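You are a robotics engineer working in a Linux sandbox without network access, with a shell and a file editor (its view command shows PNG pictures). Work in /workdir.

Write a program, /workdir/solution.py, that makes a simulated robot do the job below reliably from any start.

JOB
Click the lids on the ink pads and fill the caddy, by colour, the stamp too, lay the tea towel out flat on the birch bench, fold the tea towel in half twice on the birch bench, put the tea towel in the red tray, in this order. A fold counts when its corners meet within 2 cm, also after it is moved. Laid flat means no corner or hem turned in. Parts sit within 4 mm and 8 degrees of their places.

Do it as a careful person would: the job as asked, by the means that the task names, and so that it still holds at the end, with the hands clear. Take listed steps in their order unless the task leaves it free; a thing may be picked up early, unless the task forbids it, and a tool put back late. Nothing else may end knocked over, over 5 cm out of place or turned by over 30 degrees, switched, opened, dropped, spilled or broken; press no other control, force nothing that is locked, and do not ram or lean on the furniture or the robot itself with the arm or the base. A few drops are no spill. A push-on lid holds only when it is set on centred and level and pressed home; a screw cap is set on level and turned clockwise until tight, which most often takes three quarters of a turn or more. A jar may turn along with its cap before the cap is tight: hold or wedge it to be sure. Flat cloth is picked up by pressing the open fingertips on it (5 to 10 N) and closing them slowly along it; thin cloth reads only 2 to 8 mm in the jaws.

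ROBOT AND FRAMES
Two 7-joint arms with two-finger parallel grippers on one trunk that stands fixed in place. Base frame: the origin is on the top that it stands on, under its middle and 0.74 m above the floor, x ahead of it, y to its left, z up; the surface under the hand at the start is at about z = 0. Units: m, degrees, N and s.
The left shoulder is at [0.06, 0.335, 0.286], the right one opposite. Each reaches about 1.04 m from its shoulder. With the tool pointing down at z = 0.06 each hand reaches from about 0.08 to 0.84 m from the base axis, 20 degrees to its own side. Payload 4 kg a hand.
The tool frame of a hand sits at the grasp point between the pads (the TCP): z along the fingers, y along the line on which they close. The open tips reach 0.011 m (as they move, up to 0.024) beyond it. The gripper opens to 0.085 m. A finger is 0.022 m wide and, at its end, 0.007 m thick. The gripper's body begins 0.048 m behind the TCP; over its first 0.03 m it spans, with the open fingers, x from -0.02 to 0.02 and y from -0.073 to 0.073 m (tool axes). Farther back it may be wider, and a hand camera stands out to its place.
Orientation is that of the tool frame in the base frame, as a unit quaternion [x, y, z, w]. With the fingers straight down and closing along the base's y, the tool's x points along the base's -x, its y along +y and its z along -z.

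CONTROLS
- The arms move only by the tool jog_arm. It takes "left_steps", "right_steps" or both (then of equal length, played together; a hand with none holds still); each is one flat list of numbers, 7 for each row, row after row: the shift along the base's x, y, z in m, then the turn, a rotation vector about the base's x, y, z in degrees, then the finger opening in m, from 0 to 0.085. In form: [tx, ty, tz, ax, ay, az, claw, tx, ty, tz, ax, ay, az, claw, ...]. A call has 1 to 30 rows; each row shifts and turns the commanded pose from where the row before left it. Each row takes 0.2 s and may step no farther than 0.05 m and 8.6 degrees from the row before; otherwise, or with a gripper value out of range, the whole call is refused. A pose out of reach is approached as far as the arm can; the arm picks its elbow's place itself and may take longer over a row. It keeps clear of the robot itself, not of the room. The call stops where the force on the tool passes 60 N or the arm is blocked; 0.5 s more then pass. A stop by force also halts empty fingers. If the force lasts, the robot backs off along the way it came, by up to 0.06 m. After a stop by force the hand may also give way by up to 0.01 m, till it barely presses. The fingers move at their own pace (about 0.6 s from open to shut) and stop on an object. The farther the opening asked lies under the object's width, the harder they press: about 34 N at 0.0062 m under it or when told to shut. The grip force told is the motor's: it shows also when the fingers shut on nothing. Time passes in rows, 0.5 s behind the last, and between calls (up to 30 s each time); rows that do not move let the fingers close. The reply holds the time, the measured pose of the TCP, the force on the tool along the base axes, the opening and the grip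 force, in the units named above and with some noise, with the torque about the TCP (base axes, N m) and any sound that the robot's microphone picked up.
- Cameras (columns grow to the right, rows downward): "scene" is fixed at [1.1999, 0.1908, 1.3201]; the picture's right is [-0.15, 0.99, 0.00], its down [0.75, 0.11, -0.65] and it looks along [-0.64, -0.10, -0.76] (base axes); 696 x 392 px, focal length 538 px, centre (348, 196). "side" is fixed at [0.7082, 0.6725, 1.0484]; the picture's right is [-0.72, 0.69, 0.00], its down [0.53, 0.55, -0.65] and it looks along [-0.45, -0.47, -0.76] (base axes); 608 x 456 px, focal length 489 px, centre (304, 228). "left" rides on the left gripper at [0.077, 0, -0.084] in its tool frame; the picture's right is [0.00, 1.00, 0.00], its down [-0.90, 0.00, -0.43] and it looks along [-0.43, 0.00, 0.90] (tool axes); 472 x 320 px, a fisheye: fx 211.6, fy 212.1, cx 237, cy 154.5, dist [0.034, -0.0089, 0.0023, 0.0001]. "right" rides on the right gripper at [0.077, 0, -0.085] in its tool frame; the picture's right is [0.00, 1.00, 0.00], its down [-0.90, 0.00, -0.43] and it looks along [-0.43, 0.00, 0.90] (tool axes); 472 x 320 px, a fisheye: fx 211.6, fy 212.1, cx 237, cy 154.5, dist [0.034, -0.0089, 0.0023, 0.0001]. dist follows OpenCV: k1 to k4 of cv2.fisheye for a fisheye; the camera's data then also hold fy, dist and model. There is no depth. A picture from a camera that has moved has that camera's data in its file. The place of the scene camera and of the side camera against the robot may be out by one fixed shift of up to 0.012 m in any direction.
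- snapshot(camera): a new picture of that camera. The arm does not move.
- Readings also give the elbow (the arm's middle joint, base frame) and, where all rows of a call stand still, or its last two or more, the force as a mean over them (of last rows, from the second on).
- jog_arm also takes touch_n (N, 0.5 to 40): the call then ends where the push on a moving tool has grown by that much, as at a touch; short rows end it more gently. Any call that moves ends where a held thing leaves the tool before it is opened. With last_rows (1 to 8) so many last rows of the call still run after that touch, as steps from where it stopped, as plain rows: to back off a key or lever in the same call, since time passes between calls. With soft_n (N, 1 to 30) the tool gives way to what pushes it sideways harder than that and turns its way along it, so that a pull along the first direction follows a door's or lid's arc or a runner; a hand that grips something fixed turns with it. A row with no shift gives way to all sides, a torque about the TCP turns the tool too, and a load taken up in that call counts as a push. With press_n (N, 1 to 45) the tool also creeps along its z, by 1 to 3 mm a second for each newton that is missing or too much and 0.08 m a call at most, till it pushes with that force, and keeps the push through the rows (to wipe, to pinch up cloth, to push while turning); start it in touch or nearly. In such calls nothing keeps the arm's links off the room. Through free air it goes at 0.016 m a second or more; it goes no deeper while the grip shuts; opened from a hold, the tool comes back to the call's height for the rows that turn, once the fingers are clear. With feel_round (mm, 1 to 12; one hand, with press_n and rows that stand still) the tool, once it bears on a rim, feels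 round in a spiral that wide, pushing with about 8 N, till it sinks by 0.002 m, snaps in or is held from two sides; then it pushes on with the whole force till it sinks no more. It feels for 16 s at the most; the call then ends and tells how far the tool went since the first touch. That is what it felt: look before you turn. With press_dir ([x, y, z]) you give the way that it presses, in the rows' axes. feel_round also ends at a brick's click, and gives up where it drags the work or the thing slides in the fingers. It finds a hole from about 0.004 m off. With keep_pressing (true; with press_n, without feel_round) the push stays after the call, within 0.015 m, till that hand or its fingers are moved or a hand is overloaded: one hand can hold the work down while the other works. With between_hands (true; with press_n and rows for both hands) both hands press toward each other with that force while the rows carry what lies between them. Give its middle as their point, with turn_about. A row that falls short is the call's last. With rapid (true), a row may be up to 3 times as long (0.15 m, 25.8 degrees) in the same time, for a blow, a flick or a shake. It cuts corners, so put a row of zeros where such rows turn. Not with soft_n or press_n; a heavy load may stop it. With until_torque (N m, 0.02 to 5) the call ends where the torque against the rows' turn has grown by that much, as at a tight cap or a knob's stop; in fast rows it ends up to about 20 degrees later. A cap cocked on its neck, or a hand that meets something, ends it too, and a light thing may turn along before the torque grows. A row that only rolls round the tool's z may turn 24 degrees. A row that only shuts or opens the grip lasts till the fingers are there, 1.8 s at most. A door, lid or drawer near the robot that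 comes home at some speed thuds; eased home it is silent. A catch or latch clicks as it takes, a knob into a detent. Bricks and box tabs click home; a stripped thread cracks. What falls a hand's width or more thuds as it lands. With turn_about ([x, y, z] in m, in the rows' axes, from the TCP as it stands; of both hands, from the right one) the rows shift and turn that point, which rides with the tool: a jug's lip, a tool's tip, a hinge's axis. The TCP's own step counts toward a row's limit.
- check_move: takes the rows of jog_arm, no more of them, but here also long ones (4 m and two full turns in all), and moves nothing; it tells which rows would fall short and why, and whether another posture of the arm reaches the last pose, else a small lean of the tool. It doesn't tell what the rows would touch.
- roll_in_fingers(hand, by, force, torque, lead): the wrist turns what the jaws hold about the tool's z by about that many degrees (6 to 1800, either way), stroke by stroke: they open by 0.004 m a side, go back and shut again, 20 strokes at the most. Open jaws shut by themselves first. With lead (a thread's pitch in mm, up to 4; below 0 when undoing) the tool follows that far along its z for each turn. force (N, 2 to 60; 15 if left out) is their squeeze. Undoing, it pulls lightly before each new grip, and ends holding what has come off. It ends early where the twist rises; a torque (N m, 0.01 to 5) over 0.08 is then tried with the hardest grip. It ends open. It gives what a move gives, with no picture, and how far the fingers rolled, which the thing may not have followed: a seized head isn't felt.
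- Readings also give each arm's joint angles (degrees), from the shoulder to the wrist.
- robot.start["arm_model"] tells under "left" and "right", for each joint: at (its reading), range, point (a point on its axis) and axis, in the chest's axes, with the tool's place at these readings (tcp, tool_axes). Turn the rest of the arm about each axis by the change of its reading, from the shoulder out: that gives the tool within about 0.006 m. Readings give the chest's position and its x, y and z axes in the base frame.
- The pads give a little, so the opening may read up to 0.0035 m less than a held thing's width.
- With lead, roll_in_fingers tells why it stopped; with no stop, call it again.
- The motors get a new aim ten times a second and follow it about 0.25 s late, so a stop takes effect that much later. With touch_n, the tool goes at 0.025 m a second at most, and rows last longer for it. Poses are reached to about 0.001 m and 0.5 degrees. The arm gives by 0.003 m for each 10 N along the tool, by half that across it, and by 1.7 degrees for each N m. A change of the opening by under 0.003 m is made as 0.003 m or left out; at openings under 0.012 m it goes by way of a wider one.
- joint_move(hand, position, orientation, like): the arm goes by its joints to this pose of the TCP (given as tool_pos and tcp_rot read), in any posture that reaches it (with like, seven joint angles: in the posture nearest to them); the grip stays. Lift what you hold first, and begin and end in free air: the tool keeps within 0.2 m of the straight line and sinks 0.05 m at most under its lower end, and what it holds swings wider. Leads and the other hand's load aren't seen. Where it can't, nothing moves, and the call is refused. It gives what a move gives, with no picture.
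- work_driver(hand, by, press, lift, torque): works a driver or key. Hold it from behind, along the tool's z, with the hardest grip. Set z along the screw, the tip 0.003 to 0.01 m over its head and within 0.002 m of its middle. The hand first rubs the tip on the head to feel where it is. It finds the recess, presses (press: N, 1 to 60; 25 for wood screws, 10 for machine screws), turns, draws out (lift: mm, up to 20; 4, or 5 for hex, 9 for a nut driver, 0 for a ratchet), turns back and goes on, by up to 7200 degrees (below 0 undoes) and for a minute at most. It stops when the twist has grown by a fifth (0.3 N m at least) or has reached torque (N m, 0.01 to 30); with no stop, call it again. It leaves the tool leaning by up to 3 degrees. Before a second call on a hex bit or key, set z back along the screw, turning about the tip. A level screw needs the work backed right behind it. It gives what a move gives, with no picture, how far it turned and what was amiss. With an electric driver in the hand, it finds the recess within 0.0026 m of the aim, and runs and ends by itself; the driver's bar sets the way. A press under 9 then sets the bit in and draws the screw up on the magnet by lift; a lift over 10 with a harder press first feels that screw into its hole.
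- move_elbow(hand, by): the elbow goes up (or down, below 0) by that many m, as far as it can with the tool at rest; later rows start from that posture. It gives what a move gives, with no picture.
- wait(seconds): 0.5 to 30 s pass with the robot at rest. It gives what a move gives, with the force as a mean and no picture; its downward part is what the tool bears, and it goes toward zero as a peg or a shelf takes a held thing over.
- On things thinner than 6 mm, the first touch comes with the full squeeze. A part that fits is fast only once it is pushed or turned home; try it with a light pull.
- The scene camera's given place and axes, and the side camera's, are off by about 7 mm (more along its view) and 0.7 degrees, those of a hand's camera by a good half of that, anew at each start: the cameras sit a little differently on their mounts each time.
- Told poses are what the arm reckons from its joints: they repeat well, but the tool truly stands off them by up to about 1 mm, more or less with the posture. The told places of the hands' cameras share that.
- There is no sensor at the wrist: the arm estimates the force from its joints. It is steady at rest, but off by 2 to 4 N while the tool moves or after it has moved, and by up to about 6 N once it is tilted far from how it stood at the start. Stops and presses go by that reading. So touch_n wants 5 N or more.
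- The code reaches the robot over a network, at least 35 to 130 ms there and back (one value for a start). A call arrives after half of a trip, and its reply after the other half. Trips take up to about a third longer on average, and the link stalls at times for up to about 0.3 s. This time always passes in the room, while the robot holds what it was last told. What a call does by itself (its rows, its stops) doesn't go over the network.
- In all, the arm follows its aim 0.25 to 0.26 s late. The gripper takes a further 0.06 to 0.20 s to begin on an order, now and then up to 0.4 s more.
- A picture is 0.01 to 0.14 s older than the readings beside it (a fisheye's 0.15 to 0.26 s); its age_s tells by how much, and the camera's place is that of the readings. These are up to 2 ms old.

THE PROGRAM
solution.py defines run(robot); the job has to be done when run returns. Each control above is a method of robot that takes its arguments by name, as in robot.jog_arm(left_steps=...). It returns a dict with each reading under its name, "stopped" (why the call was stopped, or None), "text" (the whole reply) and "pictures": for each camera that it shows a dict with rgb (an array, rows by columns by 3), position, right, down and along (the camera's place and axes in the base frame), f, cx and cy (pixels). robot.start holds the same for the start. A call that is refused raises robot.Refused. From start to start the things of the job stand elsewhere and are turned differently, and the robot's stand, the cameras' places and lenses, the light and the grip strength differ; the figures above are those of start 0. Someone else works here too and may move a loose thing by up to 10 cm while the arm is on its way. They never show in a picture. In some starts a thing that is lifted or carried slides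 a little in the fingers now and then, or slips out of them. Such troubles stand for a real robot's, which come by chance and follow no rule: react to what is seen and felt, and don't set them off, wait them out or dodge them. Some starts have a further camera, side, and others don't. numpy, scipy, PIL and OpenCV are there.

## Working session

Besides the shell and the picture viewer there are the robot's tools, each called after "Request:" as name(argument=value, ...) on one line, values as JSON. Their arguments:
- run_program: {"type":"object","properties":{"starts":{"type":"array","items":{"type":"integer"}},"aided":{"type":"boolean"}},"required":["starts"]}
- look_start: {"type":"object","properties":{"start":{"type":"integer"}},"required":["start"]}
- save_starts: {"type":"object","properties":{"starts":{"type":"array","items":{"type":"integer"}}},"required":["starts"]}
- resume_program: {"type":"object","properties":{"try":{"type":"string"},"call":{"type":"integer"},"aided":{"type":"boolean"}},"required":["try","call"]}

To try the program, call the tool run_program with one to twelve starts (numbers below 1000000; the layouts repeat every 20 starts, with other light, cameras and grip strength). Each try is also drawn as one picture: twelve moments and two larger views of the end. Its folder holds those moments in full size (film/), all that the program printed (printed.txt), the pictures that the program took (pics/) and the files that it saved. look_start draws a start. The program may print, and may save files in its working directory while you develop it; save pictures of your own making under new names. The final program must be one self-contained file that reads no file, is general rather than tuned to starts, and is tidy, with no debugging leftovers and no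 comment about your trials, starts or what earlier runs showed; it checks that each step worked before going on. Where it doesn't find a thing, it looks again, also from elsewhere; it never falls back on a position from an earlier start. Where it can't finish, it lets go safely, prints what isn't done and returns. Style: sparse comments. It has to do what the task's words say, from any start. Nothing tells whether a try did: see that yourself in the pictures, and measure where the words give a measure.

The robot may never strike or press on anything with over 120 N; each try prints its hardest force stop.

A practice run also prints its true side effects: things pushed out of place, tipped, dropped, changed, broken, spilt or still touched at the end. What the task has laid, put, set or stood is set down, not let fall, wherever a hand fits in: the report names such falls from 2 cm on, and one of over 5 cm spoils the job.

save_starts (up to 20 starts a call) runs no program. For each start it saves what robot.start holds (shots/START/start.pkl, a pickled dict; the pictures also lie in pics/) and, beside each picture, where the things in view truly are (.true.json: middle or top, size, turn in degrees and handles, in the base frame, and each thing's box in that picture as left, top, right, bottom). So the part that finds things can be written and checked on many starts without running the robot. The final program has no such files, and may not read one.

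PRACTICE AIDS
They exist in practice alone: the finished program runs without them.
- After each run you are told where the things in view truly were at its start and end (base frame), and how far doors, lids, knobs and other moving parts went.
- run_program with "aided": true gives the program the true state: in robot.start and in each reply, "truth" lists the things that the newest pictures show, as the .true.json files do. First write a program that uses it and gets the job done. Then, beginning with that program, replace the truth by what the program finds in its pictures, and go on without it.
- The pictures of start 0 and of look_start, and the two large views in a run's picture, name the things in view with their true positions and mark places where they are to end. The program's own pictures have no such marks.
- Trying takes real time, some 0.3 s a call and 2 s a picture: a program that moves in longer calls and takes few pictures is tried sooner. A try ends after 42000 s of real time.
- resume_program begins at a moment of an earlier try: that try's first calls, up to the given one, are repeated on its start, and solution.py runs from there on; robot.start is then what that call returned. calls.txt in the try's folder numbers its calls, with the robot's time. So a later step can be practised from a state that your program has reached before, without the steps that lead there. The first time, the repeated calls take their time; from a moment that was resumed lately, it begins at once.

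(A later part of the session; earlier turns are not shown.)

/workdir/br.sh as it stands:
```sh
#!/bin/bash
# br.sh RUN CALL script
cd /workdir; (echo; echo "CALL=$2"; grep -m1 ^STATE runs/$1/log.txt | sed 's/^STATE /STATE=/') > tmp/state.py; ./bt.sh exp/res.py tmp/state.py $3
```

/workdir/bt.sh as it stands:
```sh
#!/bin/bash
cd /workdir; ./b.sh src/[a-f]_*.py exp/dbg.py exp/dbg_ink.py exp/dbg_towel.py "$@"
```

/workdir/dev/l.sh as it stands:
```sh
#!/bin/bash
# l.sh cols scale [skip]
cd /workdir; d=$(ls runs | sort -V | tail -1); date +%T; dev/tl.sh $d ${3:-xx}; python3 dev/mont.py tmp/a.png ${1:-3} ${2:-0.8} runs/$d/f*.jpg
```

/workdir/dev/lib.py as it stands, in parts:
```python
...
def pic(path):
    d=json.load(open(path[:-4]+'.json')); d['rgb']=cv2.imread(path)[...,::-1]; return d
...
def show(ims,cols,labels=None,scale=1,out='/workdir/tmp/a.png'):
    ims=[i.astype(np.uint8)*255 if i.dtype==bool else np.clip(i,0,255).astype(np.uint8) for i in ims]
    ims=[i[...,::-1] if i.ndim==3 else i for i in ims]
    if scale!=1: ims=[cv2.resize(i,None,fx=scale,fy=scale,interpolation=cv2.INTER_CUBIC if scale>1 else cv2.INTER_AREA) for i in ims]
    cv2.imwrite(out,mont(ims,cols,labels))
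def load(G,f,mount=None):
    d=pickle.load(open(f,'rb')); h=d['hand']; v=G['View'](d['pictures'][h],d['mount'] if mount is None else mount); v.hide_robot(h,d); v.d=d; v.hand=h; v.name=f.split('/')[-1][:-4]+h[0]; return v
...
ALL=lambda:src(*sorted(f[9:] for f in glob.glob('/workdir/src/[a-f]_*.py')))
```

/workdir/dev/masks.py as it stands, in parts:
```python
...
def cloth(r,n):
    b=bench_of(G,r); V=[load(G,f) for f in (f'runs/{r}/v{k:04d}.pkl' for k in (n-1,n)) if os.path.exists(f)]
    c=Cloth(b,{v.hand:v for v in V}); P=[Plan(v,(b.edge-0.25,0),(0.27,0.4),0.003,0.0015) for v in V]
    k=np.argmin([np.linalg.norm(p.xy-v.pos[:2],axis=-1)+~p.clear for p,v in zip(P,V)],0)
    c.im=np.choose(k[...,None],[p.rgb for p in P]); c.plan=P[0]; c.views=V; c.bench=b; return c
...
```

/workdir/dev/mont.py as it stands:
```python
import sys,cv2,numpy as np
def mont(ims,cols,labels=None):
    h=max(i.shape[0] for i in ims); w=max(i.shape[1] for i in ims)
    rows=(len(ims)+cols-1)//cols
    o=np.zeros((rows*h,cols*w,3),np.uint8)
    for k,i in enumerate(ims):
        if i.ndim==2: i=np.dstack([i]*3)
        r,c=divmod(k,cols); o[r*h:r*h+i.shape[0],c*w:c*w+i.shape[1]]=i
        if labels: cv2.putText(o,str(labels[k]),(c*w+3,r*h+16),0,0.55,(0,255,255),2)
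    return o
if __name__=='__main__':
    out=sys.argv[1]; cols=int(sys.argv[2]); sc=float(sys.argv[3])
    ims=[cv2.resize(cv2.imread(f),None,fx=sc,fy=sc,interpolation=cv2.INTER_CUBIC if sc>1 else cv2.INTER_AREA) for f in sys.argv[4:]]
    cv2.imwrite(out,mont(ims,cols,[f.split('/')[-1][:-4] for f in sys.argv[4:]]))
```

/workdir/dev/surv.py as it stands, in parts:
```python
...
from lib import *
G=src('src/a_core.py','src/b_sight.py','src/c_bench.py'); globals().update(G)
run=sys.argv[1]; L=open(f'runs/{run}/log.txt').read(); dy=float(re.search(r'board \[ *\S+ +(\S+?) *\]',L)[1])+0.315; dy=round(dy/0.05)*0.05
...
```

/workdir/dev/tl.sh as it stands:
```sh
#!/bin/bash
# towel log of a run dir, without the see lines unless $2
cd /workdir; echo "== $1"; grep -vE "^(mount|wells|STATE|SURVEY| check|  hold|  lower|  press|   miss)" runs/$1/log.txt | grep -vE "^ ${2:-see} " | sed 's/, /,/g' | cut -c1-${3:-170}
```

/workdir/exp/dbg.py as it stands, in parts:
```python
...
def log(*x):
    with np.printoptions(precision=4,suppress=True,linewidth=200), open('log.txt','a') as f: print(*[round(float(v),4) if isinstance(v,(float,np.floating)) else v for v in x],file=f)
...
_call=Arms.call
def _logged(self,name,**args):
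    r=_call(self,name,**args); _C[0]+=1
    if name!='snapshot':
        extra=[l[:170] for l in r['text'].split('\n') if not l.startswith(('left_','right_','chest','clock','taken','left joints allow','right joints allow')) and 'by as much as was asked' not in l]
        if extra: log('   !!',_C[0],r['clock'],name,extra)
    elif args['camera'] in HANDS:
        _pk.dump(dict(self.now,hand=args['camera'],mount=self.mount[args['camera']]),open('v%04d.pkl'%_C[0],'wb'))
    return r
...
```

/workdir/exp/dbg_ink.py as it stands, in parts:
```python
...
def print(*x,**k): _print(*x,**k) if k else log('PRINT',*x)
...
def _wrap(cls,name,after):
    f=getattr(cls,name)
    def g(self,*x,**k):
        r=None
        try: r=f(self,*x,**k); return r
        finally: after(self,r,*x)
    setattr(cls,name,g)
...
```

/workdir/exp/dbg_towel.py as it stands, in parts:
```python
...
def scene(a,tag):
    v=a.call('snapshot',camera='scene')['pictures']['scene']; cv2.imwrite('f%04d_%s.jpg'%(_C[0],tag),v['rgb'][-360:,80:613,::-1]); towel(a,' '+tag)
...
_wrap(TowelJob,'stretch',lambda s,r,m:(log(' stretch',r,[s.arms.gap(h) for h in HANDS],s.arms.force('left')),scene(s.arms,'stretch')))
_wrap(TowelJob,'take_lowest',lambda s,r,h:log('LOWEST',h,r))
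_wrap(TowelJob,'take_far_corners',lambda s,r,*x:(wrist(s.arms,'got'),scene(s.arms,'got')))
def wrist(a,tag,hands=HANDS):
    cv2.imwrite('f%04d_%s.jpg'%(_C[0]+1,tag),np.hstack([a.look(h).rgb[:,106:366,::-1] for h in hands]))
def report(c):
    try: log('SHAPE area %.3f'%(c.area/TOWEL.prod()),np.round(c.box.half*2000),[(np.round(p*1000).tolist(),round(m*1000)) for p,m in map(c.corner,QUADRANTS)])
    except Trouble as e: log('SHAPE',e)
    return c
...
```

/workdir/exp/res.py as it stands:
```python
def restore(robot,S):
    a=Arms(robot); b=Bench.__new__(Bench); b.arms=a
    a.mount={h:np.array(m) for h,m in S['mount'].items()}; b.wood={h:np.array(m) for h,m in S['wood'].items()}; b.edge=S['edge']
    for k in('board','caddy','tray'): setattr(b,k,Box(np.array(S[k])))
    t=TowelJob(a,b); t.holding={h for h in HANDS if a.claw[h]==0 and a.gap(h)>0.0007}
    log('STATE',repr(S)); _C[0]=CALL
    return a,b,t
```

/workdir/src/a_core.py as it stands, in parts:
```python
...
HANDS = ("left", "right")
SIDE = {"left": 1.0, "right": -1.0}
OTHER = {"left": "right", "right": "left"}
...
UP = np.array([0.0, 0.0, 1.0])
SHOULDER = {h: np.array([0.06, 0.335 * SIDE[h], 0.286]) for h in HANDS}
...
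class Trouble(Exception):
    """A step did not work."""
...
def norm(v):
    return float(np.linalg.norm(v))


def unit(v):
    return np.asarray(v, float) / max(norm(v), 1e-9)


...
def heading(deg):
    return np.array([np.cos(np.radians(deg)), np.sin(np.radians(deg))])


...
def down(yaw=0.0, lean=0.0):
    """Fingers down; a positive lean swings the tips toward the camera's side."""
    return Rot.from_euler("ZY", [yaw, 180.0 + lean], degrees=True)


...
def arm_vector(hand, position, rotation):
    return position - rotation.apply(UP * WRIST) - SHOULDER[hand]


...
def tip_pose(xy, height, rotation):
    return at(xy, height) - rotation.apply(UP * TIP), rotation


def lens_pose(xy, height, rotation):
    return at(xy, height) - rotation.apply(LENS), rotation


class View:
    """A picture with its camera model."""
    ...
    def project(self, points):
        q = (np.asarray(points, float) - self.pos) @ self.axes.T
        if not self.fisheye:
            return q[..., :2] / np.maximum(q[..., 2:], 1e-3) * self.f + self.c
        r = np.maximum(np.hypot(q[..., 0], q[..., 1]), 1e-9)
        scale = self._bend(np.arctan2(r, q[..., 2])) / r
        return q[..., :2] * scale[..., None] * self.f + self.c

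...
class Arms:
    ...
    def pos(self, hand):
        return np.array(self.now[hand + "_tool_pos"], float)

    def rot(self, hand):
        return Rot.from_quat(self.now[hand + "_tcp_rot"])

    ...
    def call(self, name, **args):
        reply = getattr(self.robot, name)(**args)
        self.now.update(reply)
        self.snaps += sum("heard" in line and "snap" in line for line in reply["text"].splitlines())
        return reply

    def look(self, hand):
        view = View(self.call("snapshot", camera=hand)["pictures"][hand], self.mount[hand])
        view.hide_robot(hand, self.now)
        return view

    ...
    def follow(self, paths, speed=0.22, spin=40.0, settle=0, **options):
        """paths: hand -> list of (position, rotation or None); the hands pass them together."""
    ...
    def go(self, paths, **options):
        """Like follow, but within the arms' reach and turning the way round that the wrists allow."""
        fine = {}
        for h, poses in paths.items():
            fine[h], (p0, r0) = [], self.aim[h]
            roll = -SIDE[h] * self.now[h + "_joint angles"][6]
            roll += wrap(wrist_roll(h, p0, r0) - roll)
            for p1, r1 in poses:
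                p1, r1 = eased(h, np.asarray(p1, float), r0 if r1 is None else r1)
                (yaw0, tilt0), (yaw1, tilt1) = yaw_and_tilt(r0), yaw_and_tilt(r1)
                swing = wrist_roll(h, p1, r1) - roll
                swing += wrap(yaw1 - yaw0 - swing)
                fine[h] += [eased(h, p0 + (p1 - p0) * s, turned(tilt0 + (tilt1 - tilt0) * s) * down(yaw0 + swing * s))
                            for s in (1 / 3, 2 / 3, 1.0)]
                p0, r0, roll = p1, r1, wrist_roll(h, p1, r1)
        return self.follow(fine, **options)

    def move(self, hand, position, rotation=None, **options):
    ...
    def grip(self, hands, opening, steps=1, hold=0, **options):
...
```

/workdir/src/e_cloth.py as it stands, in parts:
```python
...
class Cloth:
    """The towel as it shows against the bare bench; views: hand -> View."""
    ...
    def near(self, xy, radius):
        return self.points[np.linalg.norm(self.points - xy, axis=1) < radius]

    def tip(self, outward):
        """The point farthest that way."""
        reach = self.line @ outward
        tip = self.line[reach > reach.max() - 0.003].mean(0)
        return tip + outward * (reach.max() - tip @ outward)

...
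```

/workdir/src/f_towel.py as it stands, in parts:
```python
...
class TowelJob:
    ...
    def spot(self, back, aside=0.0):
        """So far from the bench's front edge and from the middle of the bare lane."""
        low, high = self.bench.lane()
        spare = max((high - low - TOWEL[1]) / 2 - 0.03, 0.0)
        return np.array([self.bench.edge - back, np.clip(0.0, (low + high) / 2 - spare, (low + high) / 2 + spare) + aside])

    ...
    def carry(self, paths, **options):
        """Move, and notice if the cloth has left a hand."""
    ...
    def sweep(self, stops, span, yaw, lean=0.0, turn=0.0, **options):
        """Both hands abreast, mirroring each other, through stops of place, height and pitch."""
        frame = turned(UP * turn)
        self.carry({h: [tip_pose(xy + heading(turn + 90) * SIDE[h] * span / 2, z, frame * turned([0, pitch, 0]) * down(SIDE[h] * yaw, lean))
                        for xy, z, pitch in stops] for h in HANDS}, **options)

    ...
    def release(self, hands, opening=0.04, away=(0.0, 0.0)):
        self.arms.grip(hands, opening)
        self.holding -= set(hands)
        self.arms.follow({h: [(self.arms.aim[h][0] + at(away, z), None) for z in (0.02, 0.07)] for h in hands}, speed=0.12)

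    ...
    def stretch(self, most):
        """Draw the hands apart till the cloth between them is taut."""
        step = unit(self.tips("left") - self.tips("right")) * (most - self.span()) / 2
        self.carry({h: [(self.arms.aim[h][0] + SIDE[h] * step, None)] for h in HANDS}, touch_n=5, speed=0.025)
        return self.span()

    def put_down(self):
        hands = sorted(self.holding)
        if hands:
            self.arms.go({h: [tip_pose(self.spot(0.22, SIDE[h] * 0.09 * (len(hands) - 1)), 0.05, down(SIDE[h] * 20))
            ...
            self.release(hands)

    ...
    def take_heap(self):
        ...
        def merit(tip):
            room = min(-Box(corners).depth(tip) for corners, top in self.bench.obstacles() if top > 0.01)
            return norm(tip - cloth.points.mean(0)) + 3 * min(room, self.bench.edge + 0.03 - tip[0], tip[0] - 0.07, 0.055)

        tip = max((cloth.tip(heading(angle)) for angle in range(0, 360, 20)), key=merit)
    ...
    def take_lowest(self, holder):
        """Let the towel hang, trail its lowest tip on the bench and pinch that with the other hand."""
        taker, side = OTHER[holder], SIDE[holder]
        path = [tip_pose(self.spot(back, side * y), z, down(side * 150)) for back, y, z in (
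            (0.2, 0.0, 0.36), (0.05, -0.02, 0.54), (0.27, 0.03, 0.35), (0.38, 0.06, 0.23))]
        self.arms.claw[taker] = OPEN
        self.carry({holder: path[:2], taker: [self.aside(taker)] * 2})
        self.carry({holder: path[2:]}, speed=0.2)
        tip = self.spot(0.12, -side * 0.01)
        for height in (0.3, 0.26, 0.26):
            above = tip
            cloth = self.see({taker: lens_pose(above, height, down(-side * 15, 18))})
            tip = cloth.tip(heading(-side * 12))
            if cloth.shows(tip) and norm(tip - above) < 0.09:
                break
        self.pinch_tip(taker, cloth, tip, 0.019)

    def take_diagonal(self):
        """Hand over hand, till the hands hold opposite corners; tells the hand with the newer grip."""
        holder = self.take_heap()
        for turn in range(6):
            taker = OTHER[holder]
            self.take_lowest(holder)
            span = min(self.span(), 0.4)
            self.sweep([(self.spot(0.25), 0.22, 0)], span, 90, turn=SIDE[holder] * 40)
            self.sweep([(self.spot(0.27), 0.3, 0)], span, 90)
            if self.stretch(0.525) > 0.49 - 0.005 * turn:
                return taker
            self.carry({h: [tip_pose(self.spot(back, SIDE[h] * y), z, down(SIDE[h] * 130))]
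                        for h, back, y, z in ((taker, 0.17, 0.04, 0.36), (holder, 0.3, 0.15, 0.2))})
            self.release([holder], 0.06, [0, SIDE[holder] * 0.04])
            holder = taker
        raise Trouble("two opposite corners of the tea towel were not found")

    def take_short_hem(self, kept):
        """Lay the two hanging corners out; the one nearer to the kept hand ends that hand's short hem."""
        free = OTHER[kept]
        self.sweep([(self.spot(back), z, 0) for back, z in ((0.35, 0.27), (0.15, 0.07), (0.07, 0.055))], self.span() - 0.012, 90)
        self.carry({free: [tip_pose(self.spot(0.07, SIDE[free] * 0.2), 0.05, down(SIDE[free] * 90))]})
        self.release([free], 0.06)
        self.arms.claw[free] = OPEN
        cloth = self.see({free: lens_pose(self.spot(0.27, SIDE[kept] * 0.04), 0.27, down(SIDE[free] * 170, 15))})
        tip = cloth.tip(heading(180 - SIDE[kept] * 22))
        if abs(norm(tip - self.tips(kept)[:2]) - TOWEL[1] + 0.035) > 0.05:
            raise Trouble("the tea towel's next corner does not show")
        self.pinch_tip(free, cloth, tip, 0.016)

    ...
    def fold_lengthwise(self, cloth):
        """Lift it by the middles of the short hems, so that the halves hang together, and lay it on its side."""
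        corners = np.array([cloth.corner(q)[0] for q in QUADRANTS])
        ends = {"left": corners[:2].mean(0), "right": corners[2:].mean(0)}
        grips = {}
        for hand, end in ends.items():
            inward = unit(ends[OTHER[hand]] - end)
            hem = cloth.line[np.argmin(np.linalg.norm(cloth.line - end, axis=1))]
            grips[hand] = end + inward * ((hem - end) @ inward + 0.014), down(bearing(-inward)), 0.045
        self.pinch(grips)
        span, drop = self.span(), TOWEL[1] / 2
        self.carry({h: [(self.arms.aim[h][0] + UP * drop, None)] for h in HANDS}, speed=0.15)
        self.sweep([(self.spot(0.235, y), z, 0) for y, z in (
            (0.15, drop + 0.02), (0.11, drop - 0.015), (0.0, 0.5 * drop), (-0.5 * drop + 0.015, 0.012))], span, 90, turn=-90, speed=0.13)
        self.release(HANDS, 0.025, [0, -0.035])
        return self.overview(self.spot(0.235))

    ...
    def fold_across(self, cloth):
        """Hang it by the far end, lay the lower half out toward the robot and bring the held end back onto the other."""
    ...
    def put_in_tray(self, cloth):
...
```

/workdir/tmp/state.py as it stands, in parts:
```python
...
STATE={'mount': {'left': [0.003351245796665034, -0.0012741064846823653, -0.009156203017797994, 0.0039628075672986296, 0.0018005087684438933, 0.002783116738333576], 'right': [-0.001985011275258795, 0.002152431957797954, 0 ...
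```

Request:
run_program(starts=[1,11,15], aided=true)

```text
start 1: the program ran to its end; ended at 76 s after 45 calls; force stops 0; side effects: towel is still touched; picture: runs/021_start1/film.png
truly, at the start (base frame, m): round ink pad middle [0.352, -0.387, 0.02], turned 90.0 degrees; round ink pad middle [0.418, -0.243, 0.02], turned 90.0 degrees; round ink pad middle [0.477, -0.273, 0.02], turned -159.0 degrees; round ink pad middle [0.36, -0.199, 0.019], turned -11.0 degrees; star stamp middle [0.418, -0.315, 0.031], turned 90.0 degrees; ink pad lid middle [0.478, -0.195, 0.012], turned -179.0 degrees; ink pad lid middle [0.419, -0.434, 0.012], turned 88.0 degrees; ink pad lid middle [0.352, -0.315, 0.014], turned -90.0 degrees; ink pad lid middle [0.504, -0.419, 0.014], turned -65.0 degrees; tea towel middle [0.296, 0.057, 0.016], its own corners [[0.386, 0.12, 0.001], [0.315, 0.056, 0.001], [0.2, 0.095, 0.002], [0.343, -0.049, 0.001]], 24% lying open; birch bench top [0.165, 0.03, 0.0], turned 90.0 degrees; towel tray top [0.386, 0.328, 0.004], turned 87.0 degrees; ink board middle [0.36, -0.315, 0.003], turned 90.0 degrees; ink caddy middle [0.258, -0.315, 0.013], turned 90.0 degrees; red tray middle [0.386, 0.328, 0.018], turned 87.0 degrees
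truly, at the end (base frame, m): round ink pad middle [0.352, -0.387, 0.02], turned 90.0 degrees; round ink pad middle [0.418, -0.243, 0.02], turned 90.0 degrees; round ink pad middle [0.477, -0.273, 0.02], turned -159.0 degrees; round ink pad middle [0.36, -0.199, 0.019], turned -11.0 degrees; star stamp middle [0.418, -0.315, 0.031], turned 90.0 degrees; ink pad lid middle [0.478, -0.195, 0.012], turned -179.0 degrees; ink pad lid middle [0.419, -0.434, 0.012], turned 88.0 degrees; ink pad lid middle [0.352, -0.315, 0.014], turned -90.0 degrees; ink pad lid middle [0.504, -0.419, 0.014], turned -65.0 degrees; tea towel middle [0.165, -0.067, 0.115], its own corners [[0.178, -0.064, 0.23], [0.202, -0.084, 0.094], [0.319, -0.01, 0.004], [0.174, -0.159, 0.005]], 14% lying open; birch bench top [0.165, 0.03, 0.0], turned 90.0 degrees; towel tray top [0.386, 0.328, 0.004], turned 87.0 degrees; ink caddy middle [0.258, -0.315, 0.013], turned 90.0 degrees; ink board middle [0.36, -0.315, 0.003], turned 90.0 degrees; red tray middle [0.386, 0.328, 0.018], turned 87.0 degrees

start 11: the program ran to its end; ended at 293 s after 152 calls; force stops 0; side effects: none; picture: runs/021_start11/film.png
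truly, at the start (base frame, m): round ink pad middle [0.345, -0.393, 0.02], turned -172.0 degrees; round ink pad middle [0.408, -0.196, 0.018], turned -162.0 degrees; round ink pad middle [0.484, -0.315, 0.02], turned 90.0 degrees; round ink pad middle [0.357, -0.264, 0.02], turned 3.0 degrees; star stamp middle [0.418, -0.315, 0.031], turned 90.0 degrees; ink pad lid middle [0.505, -0.206, 0.014], turned 121.0 degrees; ink pad lid middle [0.418, -0.387, 0.014], turned -90.0 degrees; ink pad lid middle [0.352, -0.315, 0.014], turned -90.0 degrees; ink pad lid middle [0.482, -0.43, 0.013], turned 125.0 degrees; tea towel middle [0.352, 0.021, 0.022], its own corners [[0.455, 0.097, 0.001], [0.362, 0.045, 0.001], [0.251, 0.071, 0.001], [0.42, -0.04, 0.001]], 20% lying open; birch bench top [0.165, 0.03, 0.0], turned 90.0 degrees; towel tray top [0.353, 0.378, 0.004], turned 84.0 degrees; ink board middle [0.36, -0.315, 0.003], turned 90.0 degrees; ink caddy middle [0.258, -0.315, 0.013], turned 90.0 degrees; red tray middle [0.353, 0.378, 0.018], turned 84.0 degrees
truly, at the end (base frame, m): round ink pad middle [0.345, -0.393, 0.02], turned -172.0 degrees; round ink pad middle [0.408, -0.196, 0.018], turned -162.0 degrees; round ink pad middle [0.484, -0.315, 0.02], turned 90.0 degrees; round ink pad middle [0.357, -0.264, 0.02], turned 3.0 degrees; star stamp middle [0.418, -0.315, 0.031], turned 90.0 degrees; ink pad lid middle [0.505, -0.203, 0.014], turned 122.0 degrees; ink pad lid middle [0.418, -0.387, 0.014], turned -90.0 degrees; ink pad lid middle [0.352, -0.315, 0.014], turned -90.0 degrees; ink pad lid middle [0.482, -0.43, 0.013], turned 125.0 degrees; tea towel middle [0.354, 0.376, 0.016], its own corners [[0.373, 0.324, 0.018], [0.455, 0.43,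 0.02], [0.455, 0.436, 0.018], [0.46, 0.418, 0.01]], 23% lying open; birch bench top [0.165, 0.03, 0.0], turned 90.0 degrees; towel tray top [0.353, 0.378, 0.004], turned 84.0 degrees; red tray middle [0.353, 0.378, 0.018], turned 84.0 degrees; ink board middle [0.36, -0.315, 0.003], turned 90.0 degrees; ink caddy middle [0.258, -0.315, 0.013], turned 90.0 degrees; yellow t-shirt middle [0.209, -0.57, 0.032], its own corners (two of the hem, then the upper outer ends) [[0.205, -0.491, 0.001], [0.213, -0.563, 0.001], [0.111, -0.619, 0.001], [0.286, -0.515, 0.001]], the middle of its top edge [0.187, -0.654, 0.005], 20% lying open
[ WARN:0@1190.845] global loadsave.cpp:1063 imwrite_ Unsupported depth image for selected encoder is fallbacked to CV_8U.

start 15: the program ran to its end; ended at 94 s after 47 calls; force stops 0; side effects: towel is still touched; picture: runs/021_start15/film.png
truly, at the start (base frame, m): round ink pad middle [0.353, -0.373, 0.02], turned 64.0 degrees; round ink pad middle [0.418, -0.243, 0.02], turned 90.0 degrees; round ink pad middle [0.495, -0.302, 0.02], turned -62.0 degrees; round ink pad middle [0.352, -0.213, 0.02], turned 147.0 degrees; star stamp middle [0.418, -0.315, 0.031], turned 90.0 degrees; ink pad lid middle [0.484, -0.243, 0.014], turned -90.0 degrees; ink pad lid middle [0.418, -0.387, 0.014], turned -90.0 degrees; ink pad lid middle [0.352, -0.315, 0.014], turned -90.0 degrees; ink pad lid middle [0.484, -0.387, 0.014], turned -90.0 degrees; tea towel middle [0.31, 0.11, 0.02], its own corners [[0.449, 0.163, 0.001], [0.331, 0.117, 0.001], [0.223, 0.192, 0.001], [0.212, 0.045, 0.016]], 18% lying open; birch bench top [0.165, 0.03, 0.0], turned 90.0 degrees; towel tray top [0.351, 0.345, 0.004], turned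 118.0 degrees; ink board middle [0.36, -0.315, 0.003], turned 90.0 degrees; red tray middle [0.351, 0.345, 0.018], turned 118.0 degrees; ink caddy middle [0.258, -0.315, 0.013], turned 90.0 degrees
truly, at the end (base frame, m): round ink pad middle [0.353, -0.373, 0.02], turned 64.0 degrees; round ink pad middle [0.418, -0.243, 0.02], turned 90.0 degrees; round ink pad middle [0.495, -0.302, 0.02], turned -62.0 degrees; round ink pad middle [0.352, -0.213, 0.02], turned 147.0 degrees; star stamp middle [0.418, -0.315, 0.031], turned 90.0 degrees; ink pad lid middle [0.484, -0.243, 0.014], turned -90.0 degrees; ink pad lid middle [0.418, -0.387, 0.014], turned -90.0 degrees; ink pad lid middle [0.352, -0.315, 0.014], turned -90.0 degrees; ink pad lid middle [0.484, -0.387, 0.014], turned -90.0 degrees; tea towel middle [0.286, -0.23, 0.122], its own corners [[0.288, -0.302, 0.299], [0.208, -0.284, 0.061], [0.22, -0.064, 0.001], [0.365, -0.27, 0.013]], 19% lying open; birch bench top [0.165, 0.03, 0.0], turned 90.0 degrees; towel tray top [0.351, 0.345, 0.004], turned 118.0 degrees; ink caddy middle [0.258, -0.315, 0.013], turned 90.0 degrees; ink board middle [0.36, -0.315, 0.003], turned 90.0 degrees; red tray middle [0.351, 0.345, 0.018], turned 118.0 degrees; yellow t-shirt middle [0.209, -0.57, 0.032], its own corners (two of the hem, then the upper outer ends) [[0.205, -0.491, 0.001], [0.213, -0.563, 0.001], [0.111, -0.619, 0.001], [0.286, -0.515, 0.001]], the middle of its top edge [0.187, -0.654, 0.005], 20% lying open
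```

```bash
cd /workdir; for s in 1 11 15; do dev/tl.sh 021_start$s 'stretch c' 200 | grep -v LOWEST; done
```

```text
== 021_start1
 see c 28 t 47.2 [[386,120,1],[315,56,1],[200,95,2],[343,-49,1]] 0.24 0.056
 pinch c 33 [('r',[416.0,101.0],-130,81,0.0035)]
 see c 37 t 68.8 [[178,-64,230],[202,-83,94],[319,-10,4],[174,-159,5]] 0.13 0.277
 see c 39 t 70.4 [[177,-64,230],[202,-84,94],[319,-10,4],[174,-159,5]] 0.14 0.277
   !! 40 71.6 jog_arm ['left hand out of reach,approached as far as the arm can: row 3 (row 3: the arm would meet the other arm; short by 0.01 m and 2.0 degrees)']
   !! 41 72.4 jog_arm ['left hand out of reach,approached as far as the arm can: row 1 (row 1: the arm would meet the other arm; short by 0.006 m and 0.0 degrees)']
   !! 42 73.3 jog_arm ["left hand out of reach,approached as far as the arm can: row 1 (row 1: the arm would meet the robot's body; short by 0.0 m and 0.0 degrees)"]
 pinch c 44 [('l',[298.0,-15.0],10,65,0.0)]
TROUBLE the tea towel is not in the fingers
 trouble c 45 t 76.0 [[178,-64,230],[202,-84,94],[319,-10,4],[174,-159,5]] 0.14 0.277
== 021_start11
 see c 28 t 47.2 [[455,97,1],[362,45,1],[251,71,1],[420,-40,1]] 0.2 0.069
 pinch c 33 [('r',[474.0,70.0],-124,79,0.002)]
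 see c 37 t 69.3 [[176,-57,228],[120,-89,1],[279,-53,1],[156,-32,1]] 0.15 0.275
 see c 39 t 70.8 [[176,-57,228],[120,-89,1],[279,-53,1],[156,-32,1]] 0.15 0.275
 pinch c 43 [('l',[313.0,-48.0],27,85,0.0061)]
 stretch 0.3521 [0.0043,0.002] [-0.3 -4.8 -0.5]
 see c 54 t 102.3 [[359,-33,1],[280,50,3],[196,47,224],[194,78,80]] 0.15 0.267
 pinch c 58 [('r',[341.0,-40.0],9,76,0.0035)]
 stretch 0.4438 [0.0043,0.0032] [-1.   1.   0.5]
 see c 69 t 135.9 [[158,-70,227],[173,-65,23],[421,57,1],[395,9,19]] 0.16 0.256
 pinch c 73 [('l',[403.0,47.0],15,76,0.0023)]
 stretch 0.506 [0.0029,0.0032] [-0.6  0.  -0.1]
 see c 83 t 163.3 [[505,-234,13],[362,-91,3],[481,265,60],[259,64,1]] 0.48 0.084
 pinch c 88 [('r',[276.0,65.0],173,69,0.0023)]
 stretch 0.2973 [0.0029,0.0023] [-2.4 -2.5  0.1]
 prerelease c 93 t 186.9 [[541,-161,1],[518,176,1],[116,159,24],[121,-155,23]] 0.88 0.038
 see c 98 t 192.0 [[541,-161,1],[518,176,1],[100,158,4],[113,-160,5]] 0.95 0.013
SHAPE area 0.951 [434. 336.] [([519.0,174.0],2),([542.0,-161.0],4),([114.0,-157.0],-3),([110.0,160.0],-1)]
 pinch c 103 [('l',[519.0,6.0],1,45,0.0023),('r',[129.0,2.0],-179,45,0.0029)]
 prerelease c 106 t 212.6 [[535,40,1],[526,81,1],[95,80,4],[103,81,1]] 0.49 0.027
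 see c 111 t 218.3 [[535,40,1],[526,82,1],[95,80,4],[103,81,1]] 0.5 0.019
SHAPE area 0.490 [439. 174.] [([537.0,81.0],10),([529.0,-79.0],-4),([106.0,-87.0],0),([101.0,80.0],-3)]
 see c 114 t 221.4 [[535,40,1],[526,82,1],[95,80,4],[103,81,1]] 0.5 0.019
   !! 117 230.6 jog_arm ['the right upper arm leant on something,up to 28 N']
   !! 118 232.5 jog_arm ['the right upper arm leant on something,up to 27 N']
 pinch c 118 [('l',[519.0,66.0],-134,78,0.0017),('r',[519.0,-64.0],136,68,0.0032)]
 got c 121 t 232.5 [[541,38,1],[527,65,32],[107,79,5],[113,78,1]] 0.46 0.047
 see c 125 t 245.7 [[362,-87,17],[402,64,119],[441,48,8],[469,4,5]] 0.27 0.131
 prerelease c 127 t 248.3 [[378,-92,13],[443,20,19],[441,48,6],[469,4,5]] 0.26 0.047
 see c 132 t 255.3 [[371,-96,9],[443,22,4],[442,47,6],[469,-1,6]] 0.26 0.045
SHAPE area 0.261 [228. 186.] [([448.0,44.0],5),([439.0,-141.0],2),([236.0,-113.0],6),([244.0,48.0],1)]
 see c 135 t 257.6 [[371,-96,9],[443,22,4],[442,47,6],[469,-1,6]] 0.26 0.045
   !! 138 267.5 jog_arm ['the right forearm leant on something,up to 23 N']
 pinch c 140 [('l',[436.0,18.0],-142,85,0.0029),('r',[430.0,-117.0],128,85,0.0043)]
 got c 143 t 269.7 [[375,-96,21],[441,7,33],[447,13,42],[446,2,19]] 0.22 0.064
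 prerelease c 146 t 279.5 [[373,325,18],[449,423,19],[455,430,27],[454,418,5]] 0.21 0.055
 end c 152 t 292.7 [[373,324,18],[455,430,20],[455,436,18],[460,418,10]] 0.23 0.052
== 021_start15
 see c 28 t 46.8 [[449,163,1],[331,117,1],[223,192,1],[212,45,16]] 0.18 0.06
 pinch c 33 [('r',[430.0,149.0],34,77,0.0019)]
 see c 37 t 72.7 [[155,-89,229],[136,-36,1],[366,18,9],[283,-75,3]] 0.22 0.272
 pinch c 42 [('l',[401.0,43.0],14,85,0.0031)]
   !! 45 93.8 jog_arm ['stopped in row 21 (left hand): the held thing left the tool; the commanded pose is now the measured one']
 stretch None [0.0,0.0019] [0.9 1.4 0.2]
TROUBLE the tea towel is not in the fingers
 trouble c 47 t 93.8 [[288,-302,299],[204,-312,68],[220,-64,1],[364,-269,14]] 0.19 0.342
```

```bash
cd /workdir && python3 dev/mont.py tmp/a.png 4 0.72 $(ls runs/021_start11/f*.jpg | tail -17 | grep -v -E "f0114|f0135|f0093|f0152") runs/021_start1/f0045* runs/021_start11/f0037*  runs/021_start15/f0037*
```

```text
(no output)
```

View /workdir/tmp/a.png

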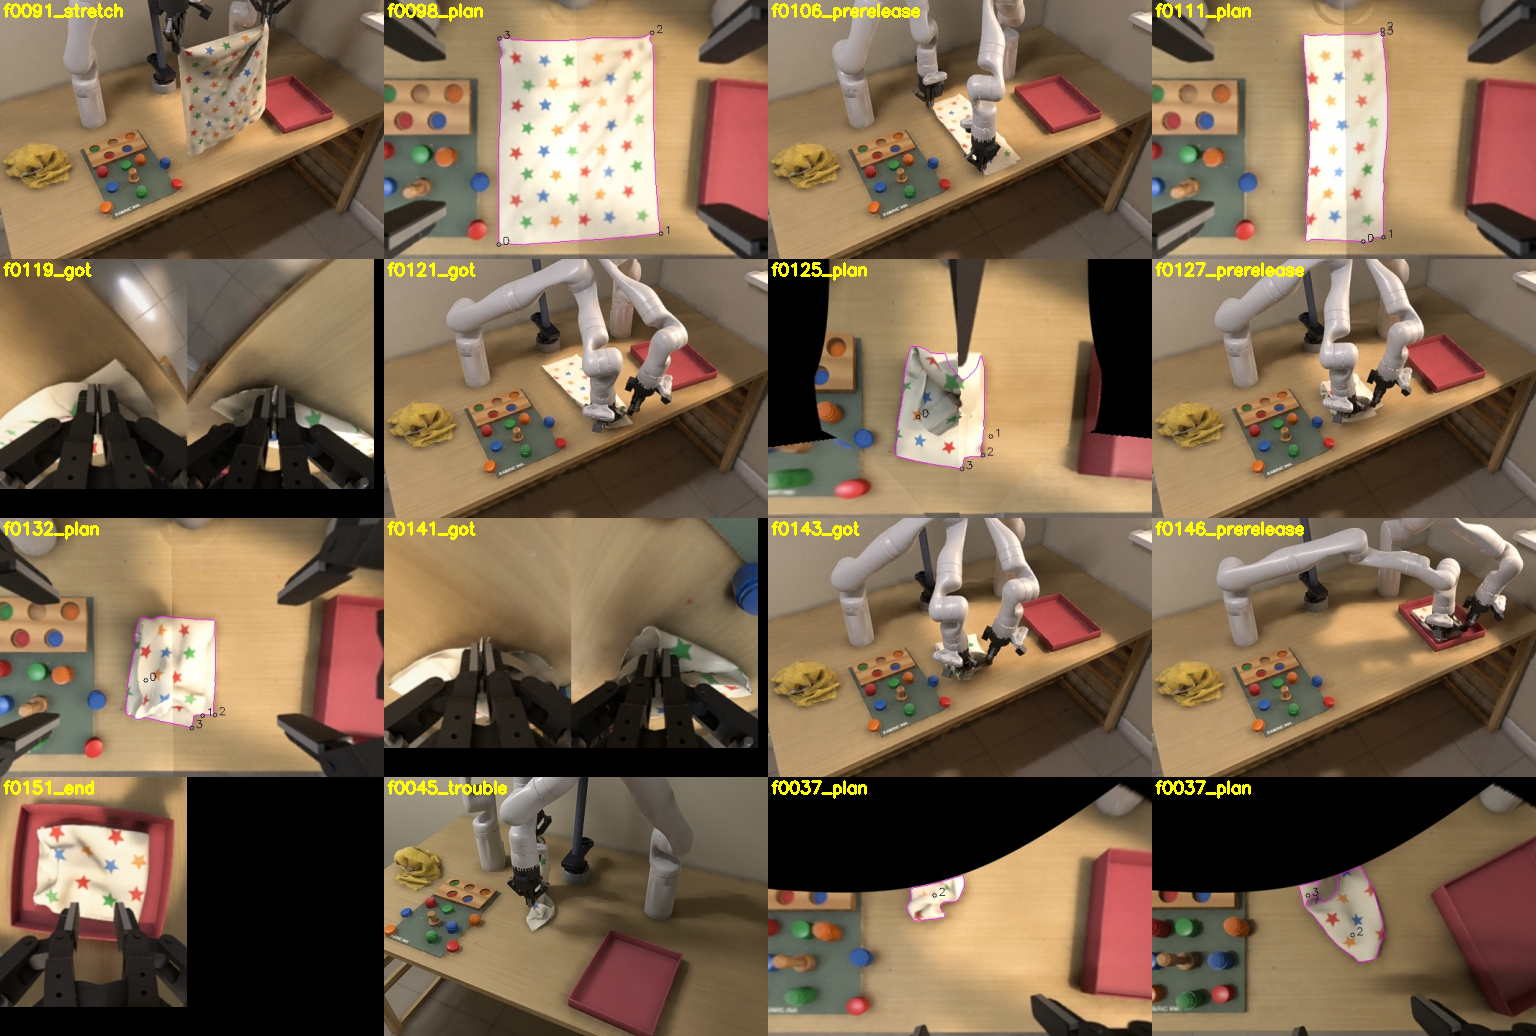

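```bash
cd /workdir && cat > tmp/t.py <<'E'
import sys; sys.path.insert(0,'dev')
from lib import *
G=ALL(); globals().update(G)
def sw(h,d):
    w=arm_vector(h,np.array(d[h+'_tool_pos']),Rot.from_quat(d[h+'_tcp_rot'])); e=np.array(d[h+'_elbow'])-SHOULDER[h]; u=unit(w); n=unit(np.cross(UP,u)); up=np.cross(u,n)
    return '%s sw%4.0f e%s j%s |e|%.3f |f|%.3f'%(h[0],SIDE[h]*np.degrees(np.arctan2(e@n,e@up)),np.round(np.array(d[h+'_elbow'])*100).astype(int),np.round(d[h+'_joint angles']).astype(int),norm(e),norm(w-e))
for r,ns in (('021_start11',(2,21,28,37,54,83,98,111,120,125,132,142,151)),('018_start11',(33,146,296))):
  for n in ns:
    d=pickle.load(open(f'runs/{r}/v{n:04d}.pkl','rb')); print(n,sw('left',d)[:24],sw('right',d))
print([j['range'] for j in d['arm_model']['right']['joints']] if 'joints' in d['arm_model']['right'] else d['arm_model']['right'].keys())
v=View(pic('shots/2/pics/000_scene.png')); im=v.rgb.copy()
for z in np.arange(0,0.9,0.1):
    for y in(-0.025,0.025): cv2.circle(im,tuple(int(q) for q in v.project([0,y,z])),1,(255,0,0))
show([im[:230,200:500]],1,scale=2)
E
python3 tmp/t.py
```

```text
2 l sw  -3 e[ 4 33 71] j[- r sw  -3 e[  3 -33  71] j[-11  -3 -31  88  -1  94 150] |e|0.421 |f|0.315
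21 l sw   9 e[10 42 70] j[- r sw  21 e[ 20 -43  67] j[-35  25 -46  97  13  75 147] |e|0.419 |f|0.314
28 l sw  -2 e[ 5 33 71] j[- r sw   1 e[  7 -34  71] j[-16   2 -43 112 -10  62  68] |e|0.421 |f|0.313
37 l sw  42 e[39 30 55] j[  r sw   2 e[  8 -32  71] j[ 45   3 -23 115   1  62 -38] |e|0.421 |f|0.315
54 l sw   3 e[ 8 32 71] j[  r sw   8 e[ 32 -22  59] j[ 24  43  -9  66  -7  83 135] |e|0.422 |f|0.315
83 l sw  -4 e[29 27 64] j[  r sw -28 e[ -4 -15  66] j[120  28  63 117 -20  42 -38] |e|0.423 |f|0.314
98 l sw   1 e[ 5 34 71] j[  r sw   2 e[  6 -35  71] j[ 62  -3  38 115 -10  63  70] |e|0.420 |f|0.314
111 l sw   1 e[ 5 34 71] j[  r sw   7 e[  7 -37  70] j[ 91  -7  64 116  -6  62  65] |e|0.420 |f|0.314
120 l sw -33 e[31  9 52] j[  r sw -56 e[29 -2 46] j[ 54  65  65  82 -67  85 -25] |e|0.424 |f|0.315
125 l sw -23 e[14 13 65] j[  r sw -39 e[11 -7 61] j[ 81  38  69 116 -57  56 -25] |e|0.424 |f|0.314
132 l sw  -1 e[12 29 70] j[  r sw  -5 e[  9 -30  70] j[ 53   5  43 126 -20  50  93] |e|0.421 |f|0.314
142 l sw -20 e[27 10 56] j[  r sw -46 e[25 -4 52] j[ 58  55  62 106 -64  72 -19] |e|0.424 |f|0.314
151 l sw  -8 e[18 37 69] j[- r sw  -7 e[ 12 -29  70] j[ 35  10  36 111  -6  61 138] |e|0.421 |f|0.315
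33 l sw   9 e[10 42 70] j[- r sw  19 e[ 19 -46  66] j[-43  27 -40 105  21  55 144] |e|0.419 |f|0.314
146 l sw   9 e[10 42 70] j[- r sw  27 e[ 21 -50  64] j[-45  33 -48 100  28  60 137] |e|0.419 |f|0.314
296 l sw   9 e[10 42 70] j[- r sw  32 e[ 19 -53  64] j[-55  35 -56 103  33  60 137] |e|0.418 |f|0.315
dict_keys(['at', 'range', 'point', 'axis', 'slides', 'tcp', 'tool_axes'])
```

View /workdir/tmp/a.png

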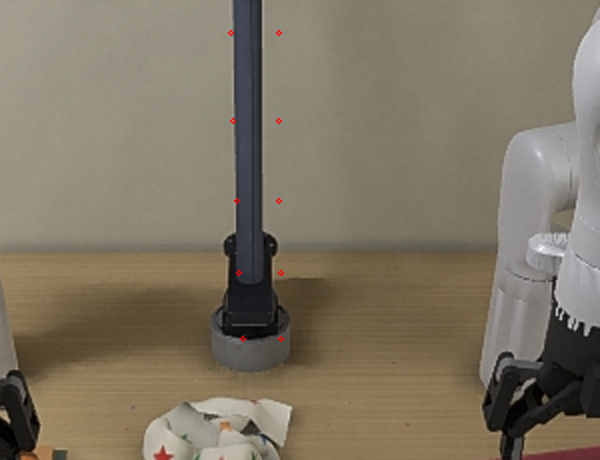

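```bash
cd /workdir && python3 - <<'E'
s=open('src/a_core.py').read()
s=s.replace("""        return self.follow(fine, **options)
""","""        reply = self.follow(fine, **options)
        for h in paths:
            self.raise_elbow(h)
        return reply

    def raise_elbow(self, hand):
        \"\"\"Turns of the wrist swing the elbow in toward the other arm; put it back on top.\"\"\"
        arm = unit(arm_vector(hand, self.pos(hand), self.rot(hand)))
        inward, elbow = SIDE[hand] * unit(np.cross(arm, UP)), self.now[hand + "_elbow"] - SHOULDER[hand]
        aside, above = elbow @ inward, elbow @ unit(UP - arm * arm[2])
        if aside > 0.07:
            try:
                self.call("move_elbow", hand=hand, by=float(np.clip(np.hypot(aside, above) - above, 0.02, 0.3)))
            except self.robot.Refused:
                pass
""")
open('src/a_core.py','w').write(s)
s=open('src/f_towel.py').read()
s=s.replace("""            return norm(tip - cloth.points.mean(0)) + 3 * min(room, self.bench.edge + 0.03 - tip[0], tip[0] - 0.07, 0.055)
""","""            room = min(room, self.bench.edge + 0.02 - tip[0], tip[0] - 0.08, 0.04)
            return 3 * room + 0.1 * norm(tip - cloth.points.mean(0)) - np.sqrt(len(cloth.near(tip, 0.07)) * cloth.cell)
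""")
s=s.replace("(0.2, 0.0, 0.36), (0.05, -0.02, 0.54), (0.27, 0.03, 0.35), (0.38, 0.06, 0.23))]","(0.2, 0.0, 0.4), (0.05, -0.07, 0.54), (0.27, 0.03, 0.33), (0.415, 0.1, 0.16))]")
s=s.replace("""        tip = self.spot(0.12, -side * 0.01)""","""        tip = self.spot(0.12, -side * 0.04)""")
s=s.replace("down(-side * 15, 18))})\n            tip = cloth.tip(heading(-side * 12))","down(-side * 25, 18))})\n            tip = cloth.tip(heading(-side * 25))")
i=s.index("    def take_diagonal"); j=s.index("    def take_short_hem")
s=s[:i]+'''    def take_diagonal(self):
        """Hand over hand, till the hands hold opposite corners; tells the hand with the newer grip."""
        for turn in range(8):
            try:
                holder = next(iter(self.holding), None) or self.take_heap()
                taker = OTHER[holder]
                self.take_lowest(holder)
                span = min(self.span(), 0.4)
                self.sweep([(self.spot(0.2), 0.22, 0)], span, 90, turn=SIDE[holder] * 35)
                self.sweep([(self.spot(0.15, 0.03), 0.3, 0)], span, 90)
                if self.stretch(0.525) > 0.495 - 0.005 * turn:
                    return taker
                self.carry({h: [tip_pose(self.spot(back, SIDE[h] * y), z, down(SIDE[h] * 120))]
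                            for h, back, y, z in ((taker, 0.17, 0.04, 0.36), (holder, 0.25, 0.16, 0.2))})
                self.release([holder], 0.06, [0, SIDE[holder] * 0.04])
            except Trouble as trouble:
                print(f"Trying again: {trouble}.")
                if len(self.holding) > 1:
                    self.put_down()
        raise Trouble("two opposite corners of the tea towel were not found")

'''+s[j:]
s=s.replace("""            (0.15, drop + 0.02), (0.11, drop - 0.015), (0.0, 0.5 * drop), (-0.5 * drop + 0.015, 0.012))], span, 90, turn=-90, speed=0.13)""",
"""            (0.16, drop), (0.11, drop - 0.035), (0.04, drop - 0.055), (-0.04, 0.4 * drop), (-0.1, 0.012))], span, 90, turn=-90, speed=0.13)""")
open('src/f_towel.py','w').write(s)
s=open('exp/dbg_towel.py').read()
s=s.replace("np.hstack([a.look(h).rgb[:,106:366,::-1] for h in hands])","np.uint8(np.hstack([a.look(h).rgb[:,106:366,::-1] for h in hands]))")
s=s.replace("_wrap(TowelJob,'take_lowest',lambda s,r,h:log('LOWEST',h,r))\n","")
open('exp/dbg_towel.py','w').write(s)
s=open('exp/dbg.py').read()
s=s.replace("    r=_call(self,name,**args); _C[0]+=1\n","    e0=name=='move_elbow' and (self.now[args['hand']+'_elbow'],self.now['clock']); r=_call(self,name,**args); _C[0]+=1\n    if e0: log(' elbow',_C[0],args['hand'][0],round(args['by'],3),np.round(e0[0],2),np.round(r[args['hand']+'_elbow'],2),round(r['clock']-e0[1],1))\n")
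open('exp/dbg.py','w').write(s)
E
cat > exp/r_fold.py <<'E'
def run(robot):
    a,b,t=restore(robot,STATE)
    try:
        c=Cloth(b,{h:a.look(h) for h in HANDS}); c=report(t.fold_lengthwise(c)); c=report(t.fold_across(c)); t.put_in_tray(c)
        a.go({'right':[t.aside('right')]}); a.go({'left':[lens_pose(b.tray.centre,0.28,down(150,20))]}); wrist(a,'end',['left']); scene(a,'end')
    except Trouble as e: log('TROUBLE',e); scene(a,'trouble')
E
./br.sh 021_start11 98 exp/r_fold.py
```

```text
(no output)
```

Request:
resume_program(try="runs/021_start11", call=98, aided=true)

```text
start 11: the program ran to its end; ended at 293 s after 56 calls; force stops 0; side effects: none; picture: runs/022_start11/film.png
truly, at the start (base frame, m): round ink pad middle [0.345, -0.393, 0.02], turned -172.0 degrees; round ink pad middle [0.408, -0.196, 0.018], turned -162.0 degrees; round ink pad middle [0.484, -0.315, 0.02], turned 90.0 degrees; round ink pad middle [0.357, -0.264, 0.02], turned 3.0 degrees; star stamp middle [0.418, -0.315, 0.031], turned 90.0 degrees; ink pad lid middle [0.505, -0.206, 0.014], turned 121.0 degrees; ink pad lid middle [0.418, -0.387, 0.014], turned -90.0 degrees; ink pad lid middle [0.352, -0.315, 0.014], turned -90.0 degrees; ink pad lid middle [0.482, -0.43, 0.013], turned 125.0 degrees; tea towel middle [0.352, 0.021, 0.022], its own corners [[0.455, 0.097, 0.001], [0.362, 0.045, 0.001], [0.251, 0.071, 0.001], [0.42, -0.04, 0.001]], 20% lying open; birch bench top [0.165, 0.03, 0.0], turned 90.0 degrees; towel tray top [0.353, 0.378, 0.004], turned 84.0 degrees; ink board middle [0.36, -0.315, 0.003], turned 90.0 degrees; ink caddy middle [0.258, -0.315, 0.013], turned 90.0 degrees; red tray middle [0.353, 0.378, 0.018],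 turned 84.0 degrees
truly, at the end (base frame, m): round ink pad middle [0.345, -0.393, 0.02], turned -172.0 degrees; round ink pad middle [0.408, -0.196, 0.018], turned -162.0 degrees; round ink pad middle [0.484, -0.315, 0.02], turned 90.0 degrees; round ink pad middle [0.357, -0.264, 0.02], turned 3.0 degrees; star stamp middle [0.418, -0.315, 0.031], turned 90.0 degrees; ink pad lid middle [0.505, -0.203, 0.014], turned 122.0 degrees; ink pad lid middle [0.418, -0.387, 0.014], turned -90.0 degrees; ink pad lid middle [0.352, -0.315, 0.014], turned -90.0 degrees; ink pad lid middle [0.482, -0.43, 0.013], turned 125.0 degrees; tea towel middle [0.359, 0.364, 0.014], its own corners [[0.464, 0.425, 0.02], [0.466, 0.432, 0.018], [0.458, 0.433, 0.013], [0.448, 0.408, 0.007]], 23% lying open; birch bench top [0.165, 0.03, 0.0], turned 90.0 degrees; towel tray top [0.353, 0.378, 0.004], turned 84.0 degrees; red tray middle [0.353, 0.378, 0.018], turned 84.0 degrees; ink board middle [0.36, -0.315, 0.003], turned 90.0 degrees; ink caddy middle [0.258, -0.315, 0.013], turned 90.0 degrees; yellow t-shirt middle [0.209, -0.57, 0.032], its own corners (two of the hem, then the upper outer ends) [[0.205, -0.491, 0.001], [0.213, -0.563, 0.001], [0.111, -0.619, 0.001], [0.286, -0.515, 0.001]], the middle of its top edge [0.187, -0.654, 0.005], 20% lying open
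```

```bash
cd /workdir && dev/l.sh 4 0.72
```

```text
07:53:20
== 022_start11
 see c 100 t 192.1 [[541,-161,1],[518,176,1],[100,158,4],[113,-160,5]] 0.95 0.013
 pinch c 104 [('l',[519.0,7.0],1,45,0.0023),('r',[129.0,0.0],-179,45,0.0023)]
 prerelease c 107 t 209.8 [[536,47,2],[528,49,2],[97,48,5],[98,48,2]] 0.49 0.025
   !! 109 216.9 jog_arm ['right hand out of reach,approached as far as the arm can: row 2 (row 2: joint 4 at its end (1 is at the shoulder); short by 0.01 m and 0.0 degre
 see c 112 t 220.3 [[536,47,3],[527,49,2],[97,49,5],[98,48,2]] 0.5 0.017
SHAPE area 0.501 [438. 178.] [([534.0,50.0],3),([527.0,-113.0],-3),([102.0,-119.0],2),([102.0,47.0],-3)]
 see c 115 t 222.6 [[536,47,3],[527,49,2],[97,49,5],[98,48,2]] 0.5 0.017
 elbow 117 l 0.042 [0.3  0.08 0.53] [0.33 0.17 0.57] 1.8
 pinch c 120 [('l',[520.0,39.0],-135,69,0.0023),('r',[516.0,-98.0],135,67,0.0032)]
 got c 123 t 234.6 [[529,39,37],[528,39,28],[114,59,7],[114,58,2]] 0.46 0.047
 see c 127 t 247.0 [[402,68,122],[403,68,113],[466,63,11],[473,33,3]] 0.26 0.126
 prerelease c 129 t 249.6 [[470,51,23],[469,51,14],[467,63,11],[475,33,4]] 0.26 0.032
 see c 134 t 256.4 [[476,46,10],[472,49,7],[469,63,9],[477,24,1]] 0.27 0.031
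SHAPE area 0.266 [221. 182.] [([479.0,61.0],9),([455.0,-115.0],8),([252.0,-103.0],5),([258.0,74.0],2)]
 see c 137 t 258.0 [[476,46,10],[472,49,7],[469,63,9],[477,24,1]] 0.27 0.031
 pinch c 141 [('l',[458.0,43.0],-138,85,0.0032),('r',[438.0,-90.0],132,85,0.0043)]
 got c 144 t 270.2 [[468,39,38],[464,37,44],[471,44,35],[482,8,2]] 0.22 0.068
 elbow 147 l 0.028 [0.38 0.31 0.56] [0.35 0.38 0.59] 1.5
 prerelease c 148 t 281.4 [[455,430,19],[451,428,25],[459,435,16],[444,407,6]] 0.21 0.055
 end c 154 t 292.4 [[464,425,20],[466,432,18],[458,433,13],[448,408,7]] 0.23 0.056
```

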